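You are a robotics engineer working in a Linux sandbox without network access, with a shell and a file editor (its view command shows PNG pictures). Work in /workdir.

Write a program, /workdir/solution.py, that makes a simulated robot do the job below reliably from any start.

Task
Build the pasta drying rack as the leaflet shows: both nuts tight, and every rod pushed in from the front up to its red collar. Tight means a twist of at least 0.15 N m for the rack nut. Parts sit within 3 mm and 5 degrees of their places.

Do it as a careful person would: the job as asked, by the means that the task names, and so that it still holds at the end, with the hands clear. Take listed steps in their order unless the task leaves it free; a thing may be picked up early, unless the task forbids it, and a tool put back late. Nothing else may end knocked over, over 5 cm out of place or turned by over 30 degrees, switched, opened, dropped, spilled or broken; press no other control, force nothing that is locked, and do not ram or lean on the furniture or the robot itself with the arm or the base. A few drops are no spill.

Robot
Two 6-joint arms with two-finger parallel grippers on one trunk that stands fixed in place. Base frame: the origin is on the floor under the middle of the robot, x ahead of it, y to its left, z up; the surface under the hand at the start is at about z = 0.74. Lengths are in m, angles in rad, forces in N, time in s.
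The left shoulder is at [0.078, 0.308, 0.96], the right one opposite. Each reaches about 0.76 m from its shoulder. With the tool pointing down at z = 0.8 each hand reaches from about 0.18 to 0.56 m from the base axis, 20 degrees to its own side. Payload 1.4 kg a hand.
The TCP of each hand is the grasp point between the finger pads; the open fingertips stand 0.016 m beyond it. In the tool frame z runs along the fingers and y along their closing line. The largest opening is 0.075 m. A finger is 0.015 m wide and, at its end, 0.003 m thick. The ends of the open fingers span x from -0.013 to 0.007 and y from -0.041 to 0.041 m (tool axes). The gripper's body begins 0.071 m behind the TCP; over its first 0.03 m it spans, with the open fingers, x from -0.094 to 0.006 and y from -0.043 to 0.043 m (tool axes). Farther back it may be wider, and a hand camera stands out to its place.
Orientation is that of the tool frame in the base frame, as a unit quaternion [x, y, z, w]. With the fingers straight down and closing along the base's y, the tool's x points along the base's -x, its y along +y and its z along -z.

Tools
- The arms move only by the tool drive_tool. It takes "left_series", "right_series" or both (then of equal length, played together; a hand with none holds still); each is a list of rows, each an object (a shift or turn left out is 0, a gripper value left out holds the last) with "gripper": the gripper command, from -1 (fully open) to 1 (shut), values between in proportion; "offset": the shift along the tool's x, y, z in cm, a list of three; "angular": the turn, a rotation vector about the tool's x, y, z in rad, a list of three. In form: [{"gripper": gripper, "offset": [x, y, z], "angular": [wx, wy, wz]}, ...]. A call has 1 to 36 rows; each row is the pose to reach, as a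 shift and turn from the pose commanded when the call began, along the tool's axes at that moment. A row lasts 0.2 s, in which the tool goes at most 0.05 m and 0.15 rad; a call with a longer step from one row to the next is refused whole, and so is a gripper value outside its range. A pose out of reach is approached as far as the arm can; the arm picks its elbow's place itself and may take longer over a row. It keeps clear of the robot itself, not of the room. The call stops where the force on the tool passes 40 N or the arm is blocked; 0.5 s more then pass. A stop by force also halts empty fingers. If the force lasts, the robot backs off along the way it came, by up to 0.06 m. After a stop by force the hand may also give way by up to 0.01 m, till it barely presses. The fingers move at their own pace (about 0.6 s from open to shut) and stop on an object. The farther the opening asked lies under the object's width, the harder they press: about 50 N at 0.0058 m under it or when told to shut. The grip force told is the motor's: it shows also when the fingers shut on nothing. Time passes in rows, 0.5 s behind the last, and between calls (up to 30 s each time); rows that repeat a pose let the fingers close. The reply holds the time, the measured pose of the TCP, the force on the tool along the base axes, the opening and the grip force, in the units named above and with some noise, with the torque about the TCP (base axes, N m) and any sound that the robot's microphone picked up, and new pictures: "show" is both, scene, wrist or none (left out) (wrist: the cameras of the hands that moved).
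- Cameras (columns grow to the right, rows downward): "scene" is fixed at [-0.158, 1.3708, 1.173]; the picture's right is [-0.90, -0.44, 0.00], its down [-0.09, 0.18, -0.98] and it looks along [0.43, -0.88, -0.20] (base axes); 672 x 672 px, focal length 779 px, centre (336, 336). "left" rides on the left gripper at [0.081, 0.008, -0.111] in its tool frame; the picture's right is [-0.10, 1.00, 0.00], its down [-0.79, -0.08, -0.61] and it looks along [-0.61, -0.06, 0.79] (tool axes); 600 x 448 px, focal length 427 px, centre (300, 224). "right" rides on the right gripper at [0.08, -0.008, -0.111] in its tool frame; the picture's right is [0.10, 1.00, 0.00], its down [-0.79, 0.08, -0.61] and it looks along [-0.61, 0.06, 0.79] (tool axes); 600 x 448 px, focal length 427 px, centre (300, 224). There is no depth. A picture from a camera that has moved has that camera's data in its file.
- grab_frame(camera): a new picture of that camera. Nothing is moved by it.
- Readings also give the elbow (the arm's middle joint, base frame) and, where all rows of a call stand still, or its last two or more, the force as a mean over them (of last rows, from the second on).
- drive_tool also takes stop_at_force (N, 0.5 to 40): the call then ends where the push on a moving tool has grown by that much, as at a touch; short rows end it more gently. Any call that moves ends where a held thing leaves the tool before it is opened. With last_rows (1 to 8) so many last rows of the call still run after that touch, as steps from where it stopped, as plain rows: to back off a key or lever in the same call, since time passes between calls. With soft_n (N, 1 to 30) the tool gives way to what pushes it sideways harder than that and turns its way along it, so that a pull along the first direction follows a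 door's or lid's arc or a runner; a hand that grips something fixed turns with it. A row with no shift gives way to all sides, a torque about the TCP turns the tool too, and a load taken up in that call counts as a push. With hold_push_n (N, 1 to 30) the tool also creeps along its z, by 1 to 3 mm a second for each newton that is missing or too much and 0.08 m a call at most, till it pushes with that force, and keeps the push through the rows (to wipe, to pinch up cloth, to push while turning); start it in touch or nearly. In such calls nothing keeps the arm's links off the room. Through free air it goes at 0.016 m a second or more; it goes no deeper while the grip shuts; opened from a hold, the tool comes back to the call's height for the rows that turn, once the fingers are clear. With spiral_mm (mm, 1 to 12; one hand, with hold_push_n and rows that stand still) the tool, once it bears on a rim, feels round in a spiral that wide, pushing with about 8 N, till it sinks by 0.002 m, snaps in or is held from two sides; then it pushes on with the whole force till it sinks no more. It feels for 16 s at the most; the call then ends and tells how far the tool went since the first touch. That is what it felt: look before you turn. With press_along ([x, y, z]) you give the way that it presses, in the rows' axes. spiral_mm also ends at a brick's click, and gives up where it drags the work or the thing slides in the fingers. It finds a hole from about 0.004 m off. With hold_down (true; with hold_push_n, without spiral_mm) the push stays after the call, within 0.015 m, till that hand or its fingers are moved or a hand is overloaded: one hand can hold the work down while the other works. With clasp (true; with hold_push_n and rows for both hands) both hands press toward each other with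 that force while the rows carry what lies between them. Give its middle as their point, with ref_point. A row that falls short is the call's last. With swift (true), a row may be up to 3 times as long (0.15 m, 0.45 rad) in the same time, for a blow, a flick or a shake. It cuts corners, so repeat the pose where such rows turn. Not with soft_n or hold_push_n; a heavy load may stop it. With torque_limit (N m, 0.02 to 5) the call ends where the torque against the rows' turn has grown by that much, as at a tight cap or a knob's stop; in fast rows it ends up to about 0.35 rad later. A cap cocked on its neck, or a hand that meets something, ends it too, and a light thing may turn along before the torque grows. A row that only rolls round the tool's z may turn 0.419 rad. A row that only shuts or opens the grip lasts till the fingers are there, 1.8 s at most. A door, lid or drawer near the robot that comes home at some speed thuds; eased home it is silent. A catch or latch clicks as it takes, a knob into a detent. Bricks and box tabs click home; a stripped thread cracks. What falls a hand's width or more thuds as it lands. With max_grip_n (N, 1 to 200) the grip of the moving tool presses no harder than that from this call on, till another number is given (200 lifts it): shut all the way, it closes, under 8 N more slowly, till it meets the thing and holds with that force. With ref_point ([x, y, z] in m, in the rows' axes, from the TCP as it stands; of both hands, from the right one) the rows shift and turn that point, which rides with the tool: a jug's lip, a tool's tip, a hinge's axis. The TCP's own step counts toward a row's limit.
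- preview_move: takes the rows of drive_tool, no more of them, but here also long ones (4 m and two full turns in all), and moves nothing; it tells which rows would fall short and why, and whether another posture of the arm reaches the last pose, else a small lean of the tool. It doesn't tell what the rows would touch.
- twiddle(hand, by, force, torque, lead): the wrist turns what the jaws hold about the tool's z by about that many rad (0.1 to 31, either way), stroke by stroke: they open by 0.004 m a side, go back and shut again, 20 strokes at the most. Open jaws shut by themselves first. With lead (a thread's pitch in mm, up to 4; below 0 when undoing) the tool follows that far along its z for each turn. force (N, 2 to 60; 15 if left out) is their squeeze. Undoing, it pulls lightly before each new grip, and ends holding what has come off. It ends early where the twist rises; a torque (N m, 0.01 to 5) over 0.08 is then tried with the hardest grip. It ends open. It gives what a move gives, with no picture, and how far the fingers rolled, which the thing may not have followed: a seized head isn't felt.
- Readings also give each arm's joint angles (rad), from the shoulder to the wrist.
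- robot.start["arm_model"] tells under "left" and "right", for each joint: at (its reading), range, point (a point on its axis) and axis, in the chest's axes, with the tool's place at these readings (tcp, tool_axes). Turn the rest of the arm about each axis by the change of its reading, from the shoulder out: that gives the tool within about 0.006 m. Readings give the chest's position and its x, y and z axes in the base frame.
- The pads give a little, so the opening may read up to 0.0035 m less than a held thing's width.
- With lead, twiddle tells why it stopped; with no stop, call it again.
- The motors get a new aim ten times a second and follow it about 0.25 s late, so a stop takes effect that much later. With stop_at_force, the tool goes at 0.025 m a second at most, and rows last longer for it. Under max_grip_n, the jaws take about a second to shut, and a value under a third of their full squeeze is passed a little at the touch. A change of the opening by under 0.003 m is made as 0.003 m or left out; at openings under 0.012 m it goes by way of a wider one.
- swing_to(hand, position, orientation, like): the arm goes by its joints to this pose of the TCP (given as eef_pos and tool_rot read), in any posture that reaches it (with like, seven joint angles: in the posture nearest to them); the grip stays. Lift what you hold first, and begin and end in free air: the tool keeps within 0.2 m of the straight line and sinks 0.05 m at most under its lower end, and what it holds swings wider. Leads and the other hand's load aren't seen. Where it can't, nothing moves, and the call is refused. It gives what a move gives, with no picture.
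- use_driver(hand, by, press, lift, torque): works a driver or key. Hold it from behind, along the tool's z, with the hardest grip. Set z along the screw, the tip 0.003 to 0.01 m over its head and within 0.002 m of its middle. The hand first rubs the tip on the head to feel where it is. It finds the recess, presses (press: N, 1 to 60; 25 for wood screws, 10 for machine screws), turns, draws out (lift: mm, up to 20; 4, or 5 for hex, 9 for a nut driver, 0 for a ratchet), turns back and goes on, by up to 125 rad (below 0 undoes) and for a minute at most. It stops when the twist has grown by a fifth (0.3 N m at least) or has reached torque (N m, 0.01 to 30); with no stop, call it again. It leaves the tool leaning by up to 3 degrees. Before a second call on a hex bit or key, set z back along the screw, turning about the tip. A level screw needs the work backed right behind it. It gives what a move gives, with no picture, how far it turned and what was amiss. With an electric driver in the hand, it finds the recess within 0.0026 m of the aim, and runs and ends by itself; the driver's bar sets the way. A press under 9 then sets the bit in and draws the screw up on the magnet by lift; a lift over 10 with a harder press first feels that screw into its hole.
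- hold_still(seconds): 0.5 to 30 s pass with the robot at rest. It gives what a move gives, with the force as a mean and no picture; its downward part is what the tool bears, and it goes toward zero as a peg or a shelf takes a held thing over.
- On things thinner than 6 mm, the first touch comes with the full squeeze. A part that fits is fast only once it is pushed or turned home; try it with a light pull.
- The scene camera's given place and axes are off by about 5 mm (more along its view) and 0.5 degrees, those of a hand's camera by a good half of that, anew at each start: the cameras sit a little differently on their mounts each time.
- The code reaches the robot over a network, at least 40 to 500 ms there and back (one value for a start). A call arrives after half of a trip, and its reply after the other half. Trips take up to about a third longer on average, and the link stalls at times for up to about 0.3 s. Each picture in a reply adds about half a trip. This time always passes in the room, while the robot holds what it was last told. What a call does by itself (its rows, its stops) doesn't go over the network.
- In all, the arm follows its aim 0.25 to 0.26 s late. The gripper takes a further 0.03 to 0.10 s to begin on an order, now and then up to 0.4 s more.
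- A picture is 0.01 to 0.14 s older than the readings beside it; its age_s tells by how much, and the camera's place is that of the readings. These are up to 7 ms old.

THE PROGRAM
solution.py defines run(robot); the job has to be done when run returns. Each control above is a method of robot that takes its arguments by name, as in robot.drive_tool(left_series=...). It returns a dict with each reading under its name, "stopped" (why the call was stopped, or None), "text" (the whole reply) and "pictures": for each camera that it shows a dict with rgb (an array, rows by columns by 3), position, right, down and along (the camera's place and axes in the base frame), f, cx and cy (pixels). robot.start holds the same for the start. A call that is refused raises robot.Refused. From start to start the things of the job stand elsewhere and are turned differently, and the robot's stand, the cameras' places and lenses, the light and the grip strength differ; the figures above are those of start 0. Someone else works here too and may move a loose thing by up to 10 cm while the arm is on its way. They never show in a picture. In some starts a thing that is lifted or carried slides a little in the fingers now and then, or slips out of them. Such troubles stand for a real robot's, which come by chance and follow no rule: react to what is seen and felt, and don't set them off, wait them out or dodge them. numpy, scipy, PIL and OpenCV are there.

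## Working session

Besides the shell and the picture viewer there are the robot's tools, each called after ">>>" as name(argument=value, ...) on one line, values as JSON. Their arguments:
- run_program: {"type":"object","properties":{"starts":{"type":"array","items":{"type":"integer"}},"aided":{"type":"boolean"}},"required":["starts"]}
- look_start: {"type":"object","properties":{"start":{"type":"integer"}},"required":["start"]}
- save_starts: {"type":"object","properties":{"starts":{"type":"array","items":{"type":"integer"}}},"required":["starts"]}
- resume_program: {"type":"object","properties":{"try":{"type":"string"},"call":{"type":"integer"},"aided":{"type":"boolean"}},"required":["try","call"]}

Start 0 reads:
clock: 0.0
left_eef_pos: [0.2927, 0.4188, 0.9646]
left_tool_rot: [-0.003, 1.0, 0.006, 0.001]
left_ft_force: [-0.2, -0.8, 1.0]
left_ft_torque: [0.02, 0.02, 0.01]
left_grip_width: 0.075
left_finger_force: 0.1
left_joint angles: [-0.4, 0.106, 0.0, 1.773, 1.255, 1.581, -0.394]
left_elbow: [0.1039, 0.3189, 1.2221]
right_eef_pos: [0.2824, -0.1782, 1.0133]
right_tool_rot: [0.0, 1.0, 0.005, 0.002]
right_ft_force: [-0.1, 0.5, 0.7]
right_ft_torque: [0.0, -0.01, -0.01]
right_grip_width: 0.075
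right_finger_force: 0.1
right_joint angles: [0.424, 0.079, 0.0, 1.611, 1.445, 1.564, 0.424]
right_elbow: [0.097, -0.283, 1.2229]
chest position: [-0.0001, 0.0, 0.96]
chest axes: [[1.0, 0.0, 0.0], [0.0, 1.0, 0.0], [0.0, 0.0, 1.0]]
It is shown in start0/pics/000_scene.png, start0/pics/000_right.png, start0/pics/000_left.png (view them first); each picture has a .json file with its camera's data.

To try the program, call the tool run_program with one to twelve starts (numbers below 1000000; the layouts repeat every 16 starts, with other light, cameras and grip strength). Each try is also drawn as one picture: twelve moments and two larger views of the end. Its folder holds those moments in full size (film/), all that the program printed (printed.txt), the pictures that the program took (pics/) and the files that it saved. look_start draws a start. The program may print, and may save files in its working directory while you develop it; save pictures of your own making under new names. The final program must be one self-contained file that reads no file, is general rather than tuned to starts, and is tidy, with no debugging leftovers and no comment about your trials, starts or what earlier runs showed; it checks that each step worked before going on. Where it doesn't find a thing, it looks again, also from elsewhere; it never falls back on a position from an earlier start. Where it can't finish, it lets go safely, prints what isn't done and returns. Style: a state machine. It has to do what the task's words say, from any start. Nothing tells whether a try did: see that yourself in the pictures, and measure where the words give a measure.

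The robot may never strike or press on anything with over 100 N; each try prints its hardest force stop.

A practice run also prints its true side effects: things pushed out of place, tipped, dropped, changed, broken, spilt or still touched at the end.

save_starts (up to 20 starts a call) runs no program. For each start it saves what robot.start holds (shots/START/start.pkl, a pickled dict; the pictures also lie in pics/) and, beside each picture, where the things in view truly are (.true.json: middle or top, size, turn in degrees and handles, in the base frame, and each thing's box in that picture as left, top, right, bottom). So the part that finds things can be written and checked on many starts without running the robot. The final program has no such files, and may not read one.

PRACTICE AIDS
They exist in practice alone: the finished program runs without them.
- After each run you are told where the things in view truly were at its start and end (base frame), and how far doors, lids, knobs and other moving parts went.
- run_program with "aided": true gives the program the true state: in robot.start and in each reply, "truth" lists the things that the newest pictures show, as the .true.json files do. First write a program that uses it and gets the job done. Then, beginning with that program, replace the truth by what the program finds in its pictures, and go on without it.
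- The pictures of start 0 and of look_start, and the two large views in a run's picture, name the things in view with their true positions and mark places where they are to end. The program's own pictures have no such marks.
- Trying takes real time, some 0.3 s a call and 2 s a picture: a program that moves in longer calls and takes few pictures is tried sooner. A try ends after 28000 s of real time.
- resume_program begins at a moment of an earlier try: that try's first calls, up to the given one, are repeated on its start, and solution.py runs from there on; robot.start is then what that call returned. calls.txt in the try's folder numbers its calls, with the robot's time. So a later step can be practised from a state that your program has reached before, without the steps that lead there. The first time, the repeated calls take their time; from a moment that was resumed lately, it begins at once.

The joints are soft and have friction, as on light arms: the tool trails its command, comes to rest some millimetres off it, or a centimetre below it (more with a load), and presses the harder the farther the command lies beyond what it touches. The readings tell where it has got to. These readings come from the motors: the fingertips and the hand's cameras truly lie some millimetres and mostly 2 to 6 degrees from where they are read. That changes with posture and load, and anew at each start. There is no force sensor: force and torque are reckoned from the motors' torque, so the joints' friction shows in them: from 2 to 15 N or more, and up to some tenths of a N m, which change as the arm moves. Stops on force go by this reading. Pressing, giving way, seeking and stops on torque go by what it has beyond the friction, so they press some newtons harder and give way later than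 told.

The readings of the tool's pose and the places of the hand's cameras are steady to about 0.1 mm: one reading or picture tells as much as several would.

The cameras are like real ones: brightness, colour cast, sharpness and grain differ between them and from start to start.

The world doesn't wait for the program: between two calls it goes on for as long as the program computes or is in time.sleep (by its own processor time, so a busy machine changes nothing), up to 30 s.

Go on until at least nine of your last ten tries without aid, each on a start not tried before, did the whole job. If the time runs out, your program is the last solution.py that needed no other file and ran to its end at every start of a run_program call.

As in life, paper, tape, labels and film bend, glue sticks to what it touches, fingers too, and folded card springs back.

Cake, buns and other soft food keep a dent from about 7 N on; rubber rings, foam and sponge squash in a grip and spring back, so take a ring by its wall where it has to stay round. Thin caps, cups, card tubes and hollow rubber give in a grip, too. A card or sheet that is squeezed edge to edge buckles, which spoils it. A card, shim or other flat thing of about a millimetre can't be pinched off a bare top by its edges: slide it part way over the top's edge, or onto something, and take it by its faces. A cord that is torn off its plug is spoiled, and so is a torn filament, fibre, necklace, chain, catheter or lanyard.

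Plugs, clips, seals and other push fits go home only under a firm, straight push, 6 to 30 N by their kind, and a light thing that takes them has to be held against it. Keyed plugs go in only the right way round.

```bash
cd /workdir; ls -laR . | head -50; cat start0/pics/*.json; nproc; free -g; python3 -c "import numpy, scipy, cv2, PIL; print(numpy.__version__, scipy.__version__, cv2.__version__, PIL.__version__)"; python3 --version
```

```text
.:
total 16
drwxr-xr-x  4 agent agent 4096 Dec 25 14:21 .
drwxr-xr-x 22 root  root  4096 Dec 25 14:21 ..
drwxr-xr-x  2 agent agent 4096 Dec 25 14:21 pics
drwxr-xr-x  3 agent agent 4096 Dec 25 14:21 start0

./pics:
total 8
drwxr-xr-x 2 agent agent 4096 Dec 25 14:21 .
drwxr-xr-x 4 agent agent 4096 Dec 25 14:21 ..

./start0:
total 12
drwxr-xr-x 3 agent agent 4096 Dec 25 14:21 .
drwxr-xr-x 4 agent agent 4096 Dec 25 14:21 ..
drwxr-xr-x 2 agent agent 4096 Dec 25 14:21 pics

./start0/pics:
total 1372
drwxr-xr-x 2 agent agent   4096 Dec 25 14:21 .
drwxr-xr-x 3 agent agent   4096 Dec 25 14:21 ..
-rw-r--r-- 1 agent agent    198 Jan  1  1970 000_left.json
-rw-r--r-- 1 agent agent 302855 Jan  1  1970 000_left.png
-rw-r--r-- 1 agent agent    197 Jan  1  1970 000_right.json
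-rw-r--r-- 1 agent agent 369140 Jan  1  1970 000_right.png
-rw-r--r-- 1 agent agent    196 Jan  1  1970 000_scene.json
-rw-r--r-- 1 agent agent 708320 Jan  1  1970 000_scene.png
{"position": [0.2108, 0.4263, 1.0751], "right": [0.0915, 0.9957, 0.0117], "down": [0.7873, -0.0796, 0.6114], "along": [0.6098, -0.0468, -0.7912], "f": 427.2, "cx": 300.0, "cy": 224.0, "age_s": 0.05}{"position": [0.202, -0.1875, 1.1244], "right": [-0.0979, 0.9952, 0.0085], "down": [0.7853, 0.072, 0.6149], "along": [0.6113, 0.0668, -0.7886], "f": 427.2, "cx": 300.0, "cy": 224.0, "age_s": 0.025}{"position": [-0.158, 1.3708, 1.173], "right": [-0.8974, -0.4411, 0.0], "down": [-0.089, 0.1811, -0.9794], "along": [0.4321, -0.879, -0.2018], "f": 779.3, "cx": 336.0, "cy": 336.0, "age_s": 0.026}2
               total        used        free      shared  buff/cache   available
Mem:               3           0           3           0           0           3
Swap:              0           0           0
2.3.5 1.16.1 4.12.0 12.3.0
Python 3.13.15
```

View /workdir/start0/pics/000_scene.png

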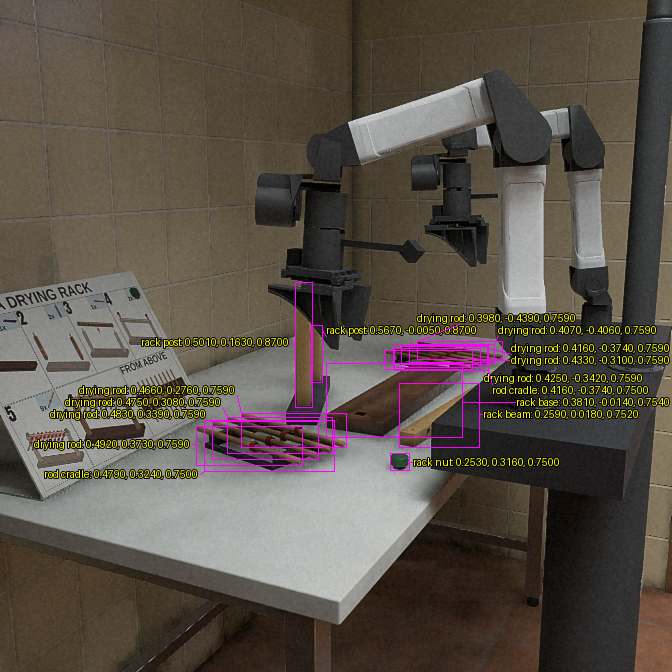

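View /workdir/start0/pics/000_right.png

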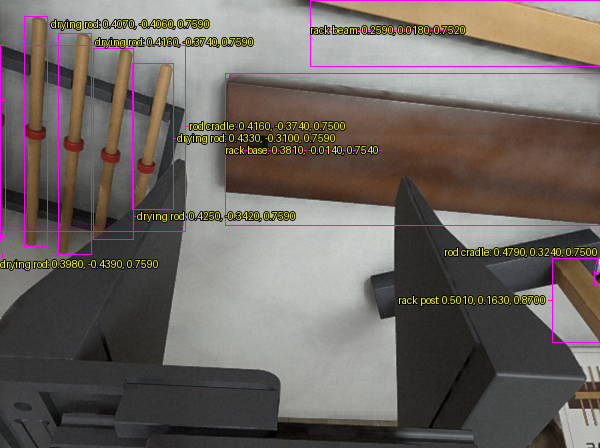

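View /workdir/start0/pics/000_left.png

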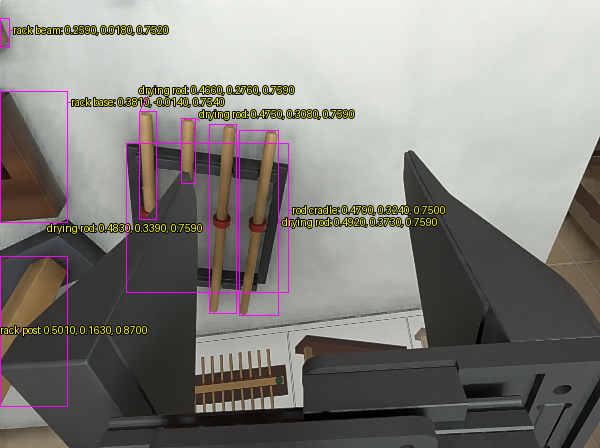

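>>> save_starts(starts=[0,1,2,3,4,5,6,7,8,9,10,11,12,13,14,15])

```text
shots/0: start.pkl, pics/000_scene.true.json, pics/000_right.true.json, pics/000_left.true.json
shots/1: start.pkl, pics/000_scene.true.json, pics/000_right.true.json, pics/000_left.true.json
shots/2: start.pkl, pics/000_scene.true.json, pics/000_right.true.json, pics/000_left.true.json
shots/3: start.pkl, pics/000_scene.true.json, pics/000_right.true.json, pics/000_left.true.json
shots/4: start.pkl, pics/000_scene.true.json, pics/000_right.true.json, pics/000_left.true.json
shots/5: start.pkl, pics/000_scene.true.json, pics/000_right.true.json, pics/000_left.true.json
shots/6: start.pkl, pics/000_scene.true.json, pics/000_right.true.json, pics/000_left.true.json
shots/7: start.pkl, pics/000_scene.true.json, pics/000_right.true.json, pics/000_left.true.json
shots/8: start.pkl, pics/000_scene.true.json, pics/000_right.true.json, pics/000_left.true.json
shots/9: start.pkl, pics/000_scene.true.json, pics/000_right.true.json, pics/000_left.true.json
shots/10: start.pkl, pics/000_scene.true.json, pics/000_right.true.json, pics/000_left.true.json
shots/11: start.pkl, pics/000_scene.true.json, pics/000_right.true.json, pics/000_left.true.json
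shots/12: start.pkl, pics/000_scene.true.json, pics/000_right.true.json, pics/000_left.true.json
shots/13: start.pkl, pics/000_scene.true.json, pics/000_right.true.json, pics/000_left.true.json
shots/14: start.pkl, pics/000_scene.true.json, pics/000_right.true.json, pics/000_left.true.json
shots/15: start.pkl, pics/000_scene.true.json, pics/000_right.true.json, pics/000_left.true.json
```

>>> look_start(start=1)

```text
clock: 0.0
left_eef_pos: [0.2972, 0.1546, 1.0277]
left_tool_rot: [0.002, 1.0, 0.003, 0.004]
left_ft_force: [-0.6, 1.2, -0.2]
left_ft_torque: [-0.02, -0.01, -0.04]
left_grip_width: 0.0749
left_finger_force: 0.1
left_joint angles: [0.482, 0.183, 0.0, 1.433, 1.52, 1.578, 0.478]
left_elbow: [0.1202, 0.268, 1.22]
right_eef_pos: [0.2652, -0.0685, 0.9654]
right_tool_rot: [-0.002, 1.0, 0.001, 0.004]
right_ft_force: [0.0, 0.2, -0.3]
right_ft_torque: [0.0, -0.02, -0.04]
right_grip_width: 0.0749
right_finger_force: 0.2
right_joint angles: [0.752, 0.255, 0.0, 1.593, 1.286, 1.576, 0.747]
right_elbow: [0.123, -0.2411, 1.2152]
chest position: [-0.0002, 0.0, 0.9599]
chest axes: [[1.0, 0.0, 0.0], [0.0, 1.0, 0.0], [0.0, 0.0, 1.0]]
pictures: runs/002_start1/pics/000_scene.png, runs/002_start1/pics/000_right.png, runs/002_start1/pics/000_left.png
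```

```bash
cd /workdir; ls shots/0 shots/0/pics; cat shots/0/pics/000_scene.true.json; echo; python3 -c "
import pickle
s=pickle.load(open('shots/0/start.pkl','rb'))
for k,v in s.items():
    if k=='pictures':
        for c,p in v.items(): print(c,{a:(b.shape if a=='rgb' else b) for a,b in p.items()})
    else: print(k,':',v)
"
```

```text
shots/0:
pics
start.pkl

shots/0/pics:
000_left.json
000_left.png
000_left.true.json
000_right.json
000_right.png
000_right.true.json
000_scene.json
000_scene.png
000_scene.true.json
{"time_s": 0.0, "things": [{"name": "rack base", "centre": [0.381, -0.014, 0.754], "size": [0.43, 0.11, 0.028], "yaw": 89.0, "tilt": 0, "foot_top_z": [0.74, 0.768], "box": [326, 363, 462, 437]}, {"name": "rack post", "centre": [0.501, 0.163, 0.87], "size": [0.026, 0.026, 0.244], "yaw": -69.0, "tilt": 0, "foot_top_z": [0.748, 0.992], "box": [295, 282, 312, 407]}, {"name": "rack post", "centre": [0.567, -0.005, 0.87], "size": [0.026, 0.026, 0.244], "yaw": -69.0, "tilt": 0, "foot_top_z": [0.748, 0.992], "box": [311, 325, 322, 382]}, {"name": "rack beam", "centre": [0.259, 0.018, 0.752], "size": [0.41, 0.03, 0.024], "yaw": -95.0, "tilt": 0, "foot_top_z": [0.74, 0.764], "box": [399, 383, 479, 447]}, {"name": "drying rod", "centre": [0.492, 0.373, 0.759], "size": [0.017, 0.017, 0.24], "yaw": -105.0, "tilt": 90, "foot_top_z": [0.749, 0.769], "box": [196, 426, 302, 465]}, {"name": "drying rod", "centre": [0.483, 0.339, 0.759], "size": [0.017, 0.017, 0.24], "yaw": -105.0, "tilt": 90, "foot_top_z": [0.749, 0.769], "box": [212, 421, 318, 459]}, {"name": "drying rod", "centre": [0.475, 0.308, 0.759], "size": [0.017, 0.017, 0.24], "yaw": -105.0, "tilt": 90, "foot_top_z": [0.749, 0.769], "box": [227, 417, 332, 453]}, {"name": "drying rod", "centre": [0.466, 0.276, 0.759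], "size": [0.017, 0.017, 0.24], "yaw": -105.0, "tilt": 90, "foot_top_z": [0.749, 0.769], "box": [241, 413, 346, 447]}, {"name": "drying rod", "centre": [0.433, -0.31, 0.759], "size": [0.017, 0.017, 0.24], "yaw": -105.0, "tilt": 90, "foot_top_z": [0.749, 0.769], "box": [385, 350, 472, 369]}, {"name": "drying rod", "centre": [0.425, -0.342, 0.759], "size": [0.017, 0.017, 0.24], "yaw": -105.0, "tilt": 90, "foot_top_z": [0.749, 0.769], "box": [393, 348, 480, 367]}, {"name": "drying rod", "centre": [0.416, -0.374, 0.759], "size": [0.017, 0.017, 0.24], "yaw": -105.0, "tilt": 90, "foot_top_z": [0.749, 0.769], "box": [401, 346, 487, 364]}, {"name": "drying rod", "centre": [0.407, -0.406, 0.759], "size": [0.017, 0.017, 0.24], "yaw": -105.0, "tilt": 90, "foot_top_z": [0.749, 0.769], "box": [409, 344, 494, 362]}, {"name": "drying rod", "centre": [0.398, -0.439, 0.759], "size": [0.017, 0.017, 0.24], "yaw": -105.0, "tilt": 90, "foot_top_z": [0.749, 0.769], "box": [417, 341, 502, 359]}, {"name": "rack nut", "centre": [0.253, 0.316, 0.75], "size": [0.028, 0.028, 0.02], "yaw": -93.0, "tilt": 0, "foot_top_z": [0.74, 0.76], "box": [390, 453, 409, 470]}, {"name": "rod cradle", "centre": [0.479, 0.324, 0.75], "size": [0.142, 0.16, 0.02], "yaw": -105.0, "tilt": 0, "foot_top_z": [0.74, 0.76], "box": [204, 420, 334, 471]}, {"name": "rod cradle", "centre": [0.416, -0.374, 0.75], "size": [0.175, 0.16, 0.02], "yaw": -105.0, "tilt": 0, "foot_top_z": [0.74, 0.76], "box": [394, 345, 488, 370]}]}
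stopped : None
text : clock: 0.0
left_eef_pos: [0.2927, 0.4188, 0.9646]
left_tool_rot: [-0.003, 1.0, 0.006, 0.001]
left_ft_force: [-0.2, -0.8, 1.0]
left_ft_torque: [0.02, 0.02, 0.01]
left_grip_width: 0.075
left_finger_force: 0.1
left_joint angles: [-0.4, 0.106, 0.0, 1.773, 1.255, 1.581, -0.394]
left_elbow: [0.1039, 0.3189, 1.2221]
right_eef_pos: [0.2824, -0.1782, 1.0133]
right_tool_rot: [0.0, 1.0, 0.005, 0.002]
right_ft_force: [-0.1, 0.5, 0.7]
right_ft_torque: [0.0, -0.01, -0.01]
right_grip_width: 0.075
right_finger_force: 0.1
right_joint angles: [0.424, 0.079, 0.0, 1.611, 1.445, 1.564, 0.424]
right_elbow: [0.097, -0.283, 1.2229]
chest position: [-0.0001, 0.0, 0.96]
chest axes: [[1.0, 0.0, 0.0], [0.0, 1.0, 0.0], [0.0, 0.0, 1.0]]
clock : 0.0
left_eef_pos : [0.2927, 0.4188, 0.9646]
left_tool_rot : [-0.003, 1.0, 0.006, 0.001]
left_ft_force : [-0.2, -0.8, 1.0]
left_ft_torque : [0.02, 0.02, 0.01]
left_grip_width : 0.075
left_finger_force : 0.1
left_joint angles : [-0.4, 0.106, 0.0, 1.773, 1.255, 1.581, -0.394]
left_elbow : [0.1039, 0.3189, 1.2221]
right_eef_pos : [0.2824, -0.1782, 1.0133]
right_tool_rot : [0.0, 1.0, 0.005, 0.002]
right_ft_force : [-0.1, 0.5, 0.7]
right_ft_torque : [0.0, -0.01, -0.01]
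right_grip_width : 0.075
right_finger_force : 0.1
right_joint angles : [0.424, 0.079, 0.0, 1.611, 1.445, 1.564, 0.424]
right_elbow : [0.097, -0.283, 1.2229]
chest position : [-0.0001, 0.0, 0.96]
chest axes : [[1.0, 0.0, 0.0], [0.0, 1.0, 0.0], [0.0, 0.0, 1.0]]
scene {'position': array([-0.158 ,  1.3708,  1.173 ]), 'right': array([-0.8974, -0.4411,  0.    ]), 'down': array([-0.089 ,  0.1811, -0.9794]), 'along': array([ 0.4321, -0.879 , -0.2018]), 'f': 779.3, 'cx': 336.0, 'cy': 336.0, 'age_s': 0.026, 'rgb': (672, 672, 3)}
right {'position': array([ 0.202 , -0.1875,  1.1244]), 'right': array([-0.0979,  0.9952,  0.0085]), 'down': array([0.7853, 0.072 , 0.6149]), 'along': array([ 0.6113,  0.0668, -0.7886]), 'f': 427.2, 'cx': 300.0, 'cy': 224.0, 'age_s': 0.025, 'rgb': (448, 600, 3)}
left {'position': array([0.2108, 0.4263, 1.0751]), 'right': array([0.0915, 0.9957, 0.0117]), 'down': array([ 0.7873, -0.0796,  0.6114]), 'along': array([ 0.6098, -0.0468, -0.7912]), 'f': 427.2, 'cx': 300.0, 'cy': 224.0, 'age_s': 0.05, 'rgb': (448, 600, 3)}
arm_model : {'left': {'at': [-0.40003, 0.10699, 0.0, 1.77308, 1.25542, 1.58179, -0.39444], 'range': [[-2.58309, 3.01942], [-1.53589, 2.05949], [0.0, 0.0], [0.03491, 3.05433], [-1.53589, 1.53589], [0.03491, 3.10669], [-2.05949, 2.05949]], 'point': [[0.06, 0.3, -0.0409], [0.0784, 0.3078, 0.0], [0.0784, 0.3078, 0.0], [0.1044, 0.3187, 0.2625], [0.3362, 0.4168, 0.2451], [0.373, 0.4323, 0.1713], [0.3366, 0.4174, 0.1358]], 'axis': [[0.0, 0.0, -1.0], [-0.3895, 0.921, 0.0], [0.0, 0.0, 0.0], [-0.3895, 0.921, 0.0], [-0.3895, 0.921, 0.0], [0.921, 0.3895, 0.0061], [-0.0014, -0.0125, 0.9999]], 'slides': [False, False, False, False, False, False, False], 'tcp': [0.2928, 0.4188, 0.0047], 'tool_axes': [[-1.0, -0.0056, -0.0014], [-0.0056, 0.9999, 0.0125], [0.0014,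 0.0125, -0.9999]]}, 'right': {'at': [0.42481, 0.07837, 0.0, 1.61076, 1.44478, 1.56382, 0.42499], 'range': [[-2.58309, 3.01942], [-1.53589, 2.05949], [0.0, 0.0], [0.03491, 3.05433], [-1.53589, 1.53589], [0.03491, 3.10669], [-2.05949, 2.05949]], 'point': [[0.06, -0.3, -0.0409], [0.0782, -0.2917, 0.0], [0.0782, -0.2917, 0.0], [0.097, -0.2832, 0.2632], [0.3251, -0.18, 0.2939], [0.3617, -0.1635, 0.2202], [0.3258, -0.1795, 0.1846]], 'axis': [[0.0, 0.0, 1.0], [-0.4122, 0.9111, 0.0], [0.0, 0.0, 0.0], [-0.4122, 0.9111, 0.0], [-0.4122, 0.9111, 0.0], [-0.9111, -0.4122, -0.0077], [0.0041, 0.0096, -0.9999]], 'slides': [False, False, False, False, False, False, False], 'tcp': [0.2824, -0.1782, 0.0534], 'tool_axes': [[-1.0, 0.0001, -0.0041], [0.0, 1.0, 0.0096], [0.0041, 0.0096, -0.9999]]}}
```

View /workdir/runs/002_start1/pics/000_scene.png

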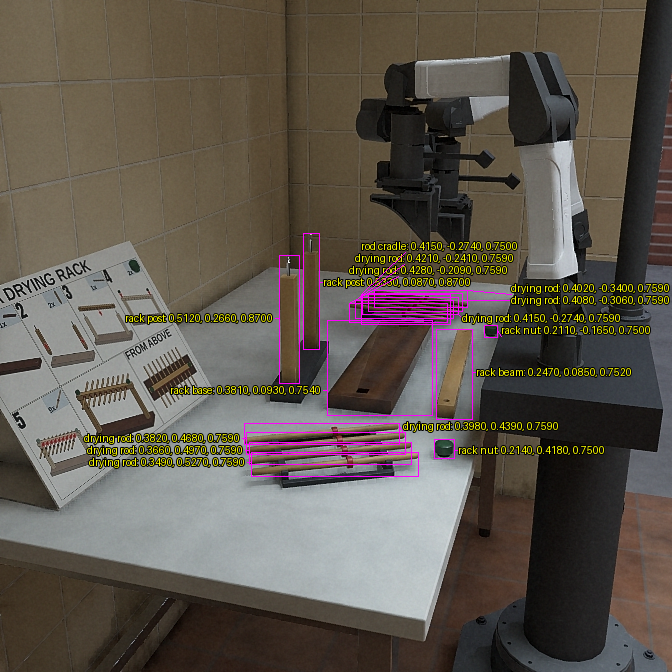

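```bash
cd /workdir; cat > /tmp/lay.py <<'E'
import json,pickle,numpy as np
from PIL import Image
for s in range(16):
    st=pickle.load(open(f'shots/{s}/start.pkl','rb'))
    th={}
    for c in ['scene','left','right']:
        for t in json.load(open(f'shots/{s}/pics/000_{c}.true.json'))['things']:
            th[(t['name'],tuple(t['centre']))]=t
    print('== start',s,'L',st['left_eef_pos'],'R',st['right_eef_pos'],'chest',st['chest position'],'scene',st['pictures']['scene']['position'],st['pictures']['scene']['f'],st['pictures']['left']['f'],st['pictures']['right']['f'])
    rods=[t for t in th.values() if t['name']=='drying rod']
    for t in sorted(th.values(),key=lambda t:t['name']):
        if t['name']!='drying rod': print('  ',t['name'],t['centre'],t['size'],t['yaw'],t['foot_top_z'])
    print('   rods',len(rods),[(t['centre'][0],t['centre'][1],t['yaw']) for t in rods], rods[0]['size'])
ims=[pickle.load(open(f'shots/{s}/start.pkl','rb'))['pictures']['scene']['rgb'] for s in range(16)]
for k in range(4):
    a=np.vstack([np.hstack(ims[4*k:4*k+2]),np.hstack(ims[4*k+2:4*k+4])])
    Image.fromarray(a).save(f'/tmp/sc{k}.png')
E
python3 /tmp/lay.py
```

```text
== start 0 L [0.2927, 0.4188, 0.9646] R [0.2824, -0.1782, 1.0133] chest [-0.0001, 0.0, 0.96] scene [-0.158   1.3708  1.173 ] 779.3 427.2 427.2
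   rack base [0.381, -0.014, 0.754] [0.43, 0.11, 0.028] 89.0 [0.74, 0.768]
   rack beam [0.259, 0.018, 0.752] [0.41, 0.03, 0.024] -95.0 [0.74, 0.764]
   rack nut [0.253, 0.316, 0.75] [0.028, 0.028, 0.02] -93.0 [0.74, 0.76]
   rack post [0.501, 0.163, 0.87] [0.026, 0.026, 0.244] -69.0 [0.748, 0.992]
   rack post [0.567, -0.005, 0.87] [0.026, 0.026, 0.244] -69.0 [0.748, 0.992]
   rod cradle [0.479, 0.324, 0.75] [0.142, 0.16, 0.02] -105.0 [0.74, 0.76]
   rod cradle [0.416, -0.374, 0.75] [0.175, 0.16, 0.02] -105.0 [0.74, 0.76]
   rods 9 [(0.492, 0.373, -105.0), (0.483, 0.339, -105.0), (0.475, 0.308, -105.0), (0.466, 0.276, -105.0), (0.433, -0.31, -105.0), (0.425, -0.342, -105.0), (0.416, -0.374, -105.0), (0.407, -0.406, -105.0), (0.398, -0.439, -105.0)] [0.017, 0.017, 0.24]
== start 1 L [0.2972, 0.1546, 1.0277] R [0.2652, -0.0685, 0.9654] chest [-0.0002, 0.0, 0.9599] scene [0.0555 1.4979 1.294 ] 806.1 427.2 427.2
   rack base [0.381, 0.093, 0.754] [0.43, 0.11, 0.028] -89.0 [0.74, 0.768]
   rack beam [0.247, 0.085, 0.752] [0.41, 0.03, 0.024] -86.0 [0.74, 0.764]
   rack nut [0.214, 0.418, 0.75] [0.028, 0.028, 0.02] 84.0 [0.74, 0.76]
   rack nut [0.211, -0.165, 0.75] [0.028, 0.028, 0.02] -74.0 [0.74, 0.76]
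   rack post [0.512, 0.266, 0.87] [0.026, 0.026, 0.244] -83.0 [0.748, 0.992]
   rack post [0.533, 0.087, 0.87] [0.026, 0.026, 0.244] -83.0 [0.748, 0.992]
   rod cradle [0.415, -0.274, 0.75] [0.175, 0.16, 0.02] -101.0 [0.74, 0.76]
   rods 9 [(0.349, 0.527, -61.0), (0.366, 0.497, -61.0), (0.382, 0.468, -61.0), (0.398, 0.439, -61.0), (0.428, -0.209, -101.0), (0.421, -0.241, -101.0), (0.415, -0.274, -101.0), (0.408, -0.306, -101.0), (0.402, -0.34, -101.0)] [0.017, 0.017, 0.24]
== start 2 L [0.2697, 0.4519, 1.0207] R [0.3042, -0.1379, 0.9982] chest [-0.0001, -0.0001, 0.96] scene [0.1611 1.5036 1.2713] 923.2 427.2 427.2
   rack base [0.447, 0.044, 0.754] [0.43, 0.11, 0.028] -91.0 [0.74, 0.768]
   rack beam [0.286, 0.026, 0.752] [0.41, 0.03, 0.024] -94.0 [0.74, 0.764]
   rack nut [0.326, 0.309, 0.75] [0.028, 0.028, 0.02] -125.0 [0.74, 0.76]
   rack nut [0.341, -0.247, 0.75] [0.028, 0.028, 0.02] -88.0 [0.74, 0.76]
   rack post [0.579, 0.178, 0.87] [0.026, 0.026, 0.244] -96.0 [0.748, 0.992]
   rack post [0.56, -0.001, 0.87] [0.026, 0.026, 0.244] -96.0 [0.748, 0.992]
   rod cradle [0.465, 0.423, 0.75] [0.142, 0.16, 0.02] -98.0 [0.74, 0.76]
   rods 9 [(0.472, 0.473, -98.0), (0.467, 0.439, -98.0), (0.462, 0.406, -98.0), (0.458, 0.373, -98.0), (0.503, -0.241, -87.0), (0.505, -0.274, -87.0), (0.506, -0.307, -87.0), (0.508, -0.34, -87.0), (0.51, -0.375, -87.0)] [0.017, 0.017, 0.24]
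== start 3 L [0.3146, 0.1175, 0.9854] R [0.3508, -0.1803, 0.9652] chest [-0.0002, -0.0001, 0.96] scene [0.2564 1.033  1.1039] 577.2 427.2 427.2
   rack base [0.475, 0.031, 0.754] [0.43, 0.11, 0.028] -89.0 [0.74, 0.768]
   rack beam [0.368, 0.031, 0.752] [0.41, 0.03, 0.024] -85.0 [0.74, 0.764]
   rack nut [0.329, 0.3, 0.75] [0.028, 0.028, 0.02] -79.0 [0.74, 0.76]
   rack nut [0.313, -0.265, 0.75] [0.028, 0.028, 0.02] -97.0 [0.74, 0.76]
   rack post [0.674, 0.164, 0.87] [0.026, 0.026, 0.244] -108.0 [0.748, 0.992]
   rack post [0.62, -0.007, 0.87] [0.026, 0.026, 0.244] -108.0 [0.748, 0.992]
   rod cradle [0.496, -0.321, 0.75] [0.175, 0.16, 0.02] -82.0 [0.74, 0.76]
   rods 9 [(0.548, 0.418, -90.0), (0.548, 0.384, -90.0), (0.548, 0.351, -90.0), (0.548, 0.318, -90.0), (0.487, -0.255, -82.0), (0.492, -0.288, -82.0), (0.496, -0.321, -82.0), (0.501, -0.353, -82.0), (0.505, -0.387, -82.0)] [0.017, 0.017, 0.24]
== start 4 L [0.2832, 0.4311, 1.016] R [0.3519, -0.2319, 0.9852] chest [-0.0001, -0.0001, 0.9601] scene [-0.0781  1.7554  1.2156] 923.2 427.2 427.2
   rack base [0.47, 0.021, 0.754] [0.43, 0.11, 0.028] -85.0 [0.74, 0.768]
   rack beam [0.323, 0.028, 0.752] [0.41, 0.03, 0.024] 95.0 [0.74, 0.764]
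   rack nut [0.344, 0.312, 0.75] [0.028, 0.028, 0.02] -88.0 [0.74, 0.76]
   rack nut [0.389, -0.234, 0.75] [0.028, 0.028, 0.02] 46.0 [0.74, 0.76]
   rack post [0.682, 0.083, 0.87] [0.026, 0.026, 0.244] -113.0 [0.748, 0.992]
   rack post [0.611, -0.083, 0.87] [0.026, 0.026, 0.244] -113.0 [0.748, 0.992]
   rod cradle [0.473, -0.381, 0.75] [0.175, 0.16, 0.02] -91.0 [0.74, 0.76]
   rods 9 [(0.522, 0.4, -94.0), (0.52, 0.366, -94.0), (0.518, 0.333, -94.0), (0.515, 0.3, -94.0), (0.474, -0.314, -91.0), (0.474, -0.347, -91.0), (0.473, -0.38, -91.0), (0.472, -0.413, -91.0), (0.471, -0.447, -91.0)] [0.017, 0.017, 0.24]
== start 5 L [0.2819, 0.1805, 1.0052] R [0.2649, -0.0683, 0.9652] chest [0.0002, -0.0, 0.9599] scene [0.1028 1.2076 1.0832] 604.7 427.2 427.2
   rack base [0.368, 0.14, 0.754] [0.43, 0.11, 0.028] -90.0 [0.74, 0.768]
   rack beam [0.243, 0.123, 0.752] [0.41, 0.03, 0.024] -100.0 [0.74, 0.764]
   rack nut [0.198, 0.451, 0.75] [0.028, 0.028, 0.02] -92.0 [0.74, 0.76]
   rack nut [0.251, -0.18, 0.75] [0.028, 0.028, 0.02] -77.0 [0.74, 0.76]
   rack post [0.587, 0.223, 0.87] [0.026, 0.026, 0.244] -107.0 [0.748, 0.992]
   rack post [0.534, 0.051, 0.87] [0.026, 0.026, 0.244] -107.0 [0.748, 0.992]
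   rod cradle [0.421, -0.206, 0.75] [0.175, 0.16, 0.02] -106.0 [0.74, 0.76]
   rods 9 [(0.369, 0.548, -79.0), (0.376, 0.514, -79.0), (0.382, 0.482, -79.0), (0.388, 0.449, -79.0), (0.439, -0.142, -106.0), (0.43, -0.173, -106.0), (0.421, -0.205, -106.0), (0.413, -0.237, -106.0), (0.403, -0.27, -106.0)] [0.017, 0.017, 0.24]
== start 6 L [0.2711, 0.4514, 0.9638] R [0.3105, -0.1239, 0.9657] chest [-0.0, -0.0, 0.96] scene [-0.1906  0.9433  1.3449] 581.0 427.2 427.2
   rack base [0.395, 0.039, 0.754] [0.43, 0.11, 0.028] -92.0 [0.74, 0.768]
   rack beam [0.263, 0.085, 0.752] [0.41, 0.03, 0.024] -101.0 [0.74, 0.764]
   rack nut [0.227, 0.335, 0.75] [0.028, 0.028, 0.02] -93.0 [0.74, 0.76]
   rack nut [0.279, -0.17, 0.75] [0.028, 0.028, 0.02] -102.0 [0.74, 0.76]
   rack post [0.513, 0.151, 0.87] [0.026, 0.026, 0.244] -88.0 [0.748, 0.992]
   rack post [0.519, -0.029, 0.87] [0.026, 0.026, 0.244] -88.0 [0.748, 0.992]
   rod cradle [0.382, 0.415, 0.75] [0.142, 0.16, 0.02] -73.0 [0.74, 0.76]
   rods 9 [(0.367, 0.463, -73.0), (0.377, 0.43, -73.0), (0.387, 0.399, -73.0), (0.397, 0.367, -73.0), (0.415, -0.256, -92.0), (0.414, -0.289, -92.0), (0.413, -0.322, -92.0), (0.412, -0.355, -92.0), (0.411, -0.389, -92.0)] [0.017, 0.017, 0.24]
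== start 7 L [0.3024, 0.3925, 0.9643] R [0.271, -0.285, 0.9966] chest [0.0002, -0.0001, 0.9599] scene [0.0358 0.9789 1.0867] 641.9 427.2 427.2
   rack base [0.377, -0.053, 0.754] [0.43, 0.11, 0.028] -101.0 [0.74, 0.768]
   rack beam [0.607, -0.143, 0.752] [0.41, 0.03, 0.024] -83.0 [0.74, 0.764]
   rack nut [0.23, 0.258, 0.75] [0.028, 0.028, 0.02] -68.0 [0.74, 0.76]
   rack nut [0.218, -0.356, 0.75] [0.028, 0.028, 0.02] -121.0 [0.74, 0.76]
   rack post [0.52, 0.04, 0.87] [0.026, 0.026, 0.244] -90.0 [0.748, 0.992]
   rack post [0.52, -0.14, 0.87] [0.026, 0.026, 0.244] -90.0 [0.748, 0.992]
   rod cradle [0.435, 0.292, 0.75] [0.142, 0.16, 0.02] -82.0 [0.74, 0.76]
   rods 9 [(0.427, 0.342, -82.0), (0.432, 0.308, -82.0), (0.437, 0.275, -82.0), (0.442, 0.242, -82.0), (0.395, -0.351, -91.0), (0.395, -0.384, -91.0), (0.394, -0.417, -91.0), (0.393, -0.45, -91.0), (0.393, -0.484, -91.0)] [0.017, 0.017, 0.24]
== start 8 L [0.3128, 0.1128, 0.9924] R [0.2971, -0.1506, 1.007] chest [-0.0, -0.0, 0.9599] scene [0.0845 1.4205 1.3763] 812.3 427.2 427.2
   post rest [0.548, -0.036, 0.753] [0.26, 0.056, 0.026] -86.0 [0.74, 0.766]
   rack base [0.392, 0.006, 0.754] [0.43, 0.11, 0.028] -86.0 [0.74, 0.768]
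   rack beam [0.246, 0.007, 0.752] [0.41, 0.03, 0.024] -90.0 [0.74, 0.764]
   rack nut [0.291, 0.293, 0.75] [0.028, 0.028, 0.02] -115.0 [0.74, 0.76]
   rack nut [0.266, -0.25, 0.75] [0.028, 0.028, 0.02] -114.0 [0.74, 0.76]
   rack post [0.542, 0.054, 0.87] [0.026, 0.026, 0.244] -86.0 [0.748, 0.992]
   rack post [0.553, -0.126, 0.87] [0.026, 0.026, 0.244] -86.0 [0.748, 0.992]
   rods 9 [(0.476, 0.424, -84.0), (0.479, 0.39, -84.0), (0.482, 0.357, -84.0), (0.486, 0.325, -84.0), (0.5, -0.274, -107.0), (0.49, -0.306, -107.0), (0.481, -0.337, -107.0), (0.471, -0.369, -107.0), (0.461, -0.402, -107.0)] [0.017, 0.017, 0.24]
== start 9 L [0.3435, 0.1961, 0.9663] R [0.2906, -0.4226, 1.0027] chest [-0.0001, 0.0, 0.9599] scene [-0.0794  1.3584  1.4351] 845.0 427.2 427.2
   post rest [0.618, 0.124, 0.753] [0.26, 0.056, 0.026] -110.0 [0.74, 0.766]
   rack base [0.442, 0.152, 0.754] [0.43, 0.11, 0.028] 94.0 [0.74, 0.768]
   rack beam [0.303, 0.15, 0.752] [0.41, 0.03, 0.024] -91.0 [0.74, 0.764]
   rack nut [0.288, 0.45, 0.75] [0.028, 0.028, 0.02] -78.0 [0.74, 0.76]
   rack nut [0.297, -0.151, 0.75] [0.028, 0.028, 0.02] -102.0 [0.74, 0.76]
   rack post [0.648, 0.208, 0.87] [0.026, 0.026, 0.244] -110.0 [0.748, 0.992]
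   rack post [0.587, 0.039, 0.87] [0.026, 0.026, 0.244] -110.0 [0.748, 0.992]
   rods 9 [(0.457, 0.555, -80.0), (0.463, 0.521, -80.0), (0.469, 0.489, -80.0), (0.475, 0.457, -80.0), (0.487, -0.14, -101.0), (0.48, -0.173, -101.0), (0.474, -0.205, -101.0), (0.468, -0.238, -101.0), (0.462, -0.271, -101.0)] [0.017, 0.017, 0.24]
== start 10 L [0.2799, 0.4394, 0.9633] R [0.2433, -0.4844, 0.964] chest [-0.0001, -0.0, 0.9602] scene [0.433  1.1006 1.2061] 728.9 427.2 427.2
   rack base [0.474, 0.03, 0.754] [0.43, 0.11, 0.028] -89.0 [0.74, 0.768]
   rack beam [0.373, -0.021, 0.752] [0.41, 0.03, 0.024] -91.0 [0.74, 0.764]
   rack nut [0.375, 0.22, 0.75] [0.028, 0.028, 0.02] 28.0 [0.74, 0.76]
   rack nut [0.375, -0.291, 0.75] [0.028, 0.028, 0.02] 158.0 [0.74, 0.76]
   rack post [0.643, 0.094, 0.87] [0.026, 0.026, 0.244] -100.0 [0.748, 0.992]
   rack post [0.611, -0.084, 0.87] [0.026, 0.026, 0.244] -100.0 [0.748, 0.992]
   rod cradle [0.533, 0.368, 0.75] [0.142, 0.16, 0.02] -89.0 [0.74, 0.76]
   rods 9 [(0.532, 0.418, -89.0), (0.533, 0.384, -89.0), (0.534, 0.351, -89.0), (0.534, 0.318, -89.0), (0.584, -0.284, -101.0), (0.578, -0.316, -101.0), (0.571, -0.349, -101.0), (0.565, -0.381, -101.0), (0.559, -0.415, -101.0)] [0.017, 0.017, 0.24]
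== start 11 L [0.321, 0.0874, 0.9661] R [0.2373, -0.4902, 0.9636] chest [0.0, -0.0002, 0.9599] scene [0.0691 0.9358 1.3459] 563.3 427.2 427.2
   rack base [0.471, 0.001, 0.754] [0.43, 0.11, 0.028] -88.0 [0.74, 0.768]
   rack beam [0.345, -0.023, 0.752] [0.41, 0.03, 0.024] -98.0 [0.74, 0.764]
   rack nut [0.315, 0.245, 0.75] [0.028, 0.028, 0.02] 73.0 [0.74, 0.76]
   rack nut [0.361, -0.328, 0.75] [0.028, 0.028, 0.02] -60.0 [0.74, 0.76]
   rack post [0.679, 0.055, 0.87] [0.026, 0.026, 0.244] -106.0 [0.748, 0.992]
   rack post [0.629, -0.118, 0.87] [0.026, 0.026, 0.244] -106.0 [0.748, 0.992]
   rod cradle [0.541, 0.333, 0.75] [0.142, 0.16, 0.02] -103.0 [0.74, 0.76]
   rods 9 [(0.552, 0.382, -103.0), (0.544, 0.349, -103.0), (0.537, 0.316, -103.0), (0.529, 0.284, -103.0), (0.538, -0.284, -71.0), (0.549, -0.315, -71.0), (0.559, -0.347, -71.0), (0.57, -0.378, -71.0), (0.582, -0.41, -71.0)] [0.017, 0.017, 0.24]
== start 12 L [0.2835, 0.1753, 1.0254] R [0.2635, -0.0689, 0.9666] chest [0.0001, -0.0, 0.96] scene [-0.1544  1.0973  1.1201] 540.9 427.2 427.2
   post rest [0.531, 0.037, 0.753] [0.26, 0.056, 0.026] -109.0 [0.74, 0.766]
   rack base [0.383, 0.125, 0.754] [0.43, 0.11, 0.028] 91.0 [0.74, 0.768]
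   rack beam [0.239, 0.098, 0.752] [0.41, 0.03, 0.024] -91.0 [0.74, 0.764]
   rack nut [0.26, 0.415, 0.75] [0.028, 0.028, 0.02] -112.0 [0.74, 0.76]
   rack post [0.561, 0.122, 0.87] [0.026, 0.026, 0.244] -109.0 [0.748, 0.992]
   rack post [0.502, -0.048, 0.87] [0.026, 0.026, 0.244] -109.0 [0.748, 0.992]
   rod cradle [0.418, -0.234, 0.75] [0.175, 0.16, 0.02] -100.0 [0.74, 0.76]
   rods 9 [(0.426, 0.494, -96.0), (0.423, 0.46, -96.0), (0.419, 0.427, -96.0), (0.416, 0.395, -96.0), (0.43, -0.169, -100.0), (0.424, -0.201, -100.0), (0.418, -0.234, -100.0), (0.412, -0.266, -100.0), (0.406, -0.3, -100.0)] [0.017, 0.017, 0.24]
== start 13 L [0.2854, 0.4274, 0.9641] R [0.2752, -0.1878, 1.0214] chest [0.0001, 0.0001, 0.9602] scene [-0.1095  0.9074  1.2624] 609.1 427.2 427.2
   rack base [0.373, 0.001, 0.754] [0.43, 0.11, 0.028] -87.0 [0.74, 0.768]
   rack beam [0.229, 0.007, 0.752] [0.41, 0.03, 0.024] -90.0 [0.74, 0.764]
   rack nut [0.234, 0.292, 0.75] [0.028, 0.028, 0.02] -71.0 [0.74, 0.76]
   rack post [0.55, 0.02, 0.87] [0.026, 0.026, 0.244] -92.0 [0.748, 0.992]
   rack post [0.542, -0.16, 0.87] [0.026, 0.026, 0.244] -92.0 [0.748, 0.992]
   rod cradle [0.416, 0.384, 0.75] [0.142, 0.16, 0.02] -108.0 [0.74, 0.76]
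   rod cradle [0.393, -0.348, 0.75] [0.175, 0.16, 0.02] -91.0 [0.74, 0.76]
   rods 9 [(0.431, 0.431, -108.0), (0.421, 0.399, -108.0), (0.41, 0.367, -108.0), (0.4, 0.336, -108.0), (0.394, -0.281, -91.0), (0.394, -0.314, -91.0), (0.393, -0.347, -91.0), (0.393, -0.38, -91.0), (0.392, -0.414, -91.0)] [0.017, 0.017, 0.24]
== start 14 L [0.3474, 0.2318, 0.9646] R [0.2844, -0.4276, 0.9627] chest [-0.0001, 0.0001, 0.9601] scene [0.015  1.3925 1.3478] 923.2 427.2 427.2
   post rest [0.64, 0.071, 0.753] [0.26, 0.056, 0.026] -96.0 [0.74, 0.766]
   rack base [0.498, 0.167, 0.754] [0.43, 0.11, 0.028] -91.0 [0.74, 0.768]
   rack beam [0.337, 0.121, 0.752] [0.41, 0.03, 0.024] -97.0 [0.74, 0.764]
   rack nut [0.386, 0.42, 0.75] [0.028, 0.028, 0.02] -89.0 [0.74, 0.76]
   rack nut [0.41, -0.14, 0.75] [0.028, 0.028, 0.02] -98.0 [0.74, 0.76]
   rack post [0.649, 0.161, 0.87] [0.026, 0.026, 0.244] -96.0 [0.748, 0.992]
   rack post [0.631, -0.018, 0.87] [0.026, 0.026, 0.244] -96.0 [0.748, 0.992]
   rods 9 [(0.541, 0.564, -82.0), (0.545, 0.53, -82.0), (0.55, 0.497, -82.0), (0.554, 0.464, -82.0), (0.574, -0.164, -111.0), (0.562, -0.195, -111.0), (0.55, -0.226, -111.0), (0.538, -0.256, -111.0), (0.526, -0.288, -111.0)] [0.017, 0.017, 0.24]
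== start 15 L [0.2853, 0.4307, 0.9631] R [0.2366, -0.4947, 0.9643] chest [-0.0001, 0.0001, 0.96] scene [-4.0000e-04  1.7629e+00  1.2756e+00] 923.2 427.2 427.2
   rack base [0.508, -0.013, 0.754] [0.43, 0.11, 0.028] -89.0 [0.74, 0.768]
   rack beam [0.356, -0.005, 0.752] [0.41, 0.03, 0.024] -95.0 [0.74, 0.764]
   rack nut [0.373, 0.258, 0.75] [0.028, 0.028, 0.02] -109.0 [0.74, 0.76]
   rack nut [0.353, -0.294, 0.75] [0.028, 0.028, 0.02] -152.0 [0.74, 0.76]
   rack post [0.616, 0.11, 0.87] [0.026, 0.026, 0.244] -89.0 [0.748, 0.992]
   rack post [0.619, -0.07, 0.87] [0.026, 0.026, 0.244] -89.0 [0.748, 0.992]
   rod cradle [0.563, 0.362, 0.75] [0.142, 0.16, 0.02] -104.0 [0.74, 0.76]
   rods 9 [(0.575, 0.41, -104.0), (0.567, 0.377, -104.0), (0.558, 0.345, -104.0), (0.55, 0.313, -104.0), (0.578, -0.313, -100.0), (0.573, -0.346, -100.0), (0.567, -0.378, -100.0), (0.561, -0.411, -100.0), (0.555, -0.445, -100.0)] [0.017, 0.017, 0.24]
```

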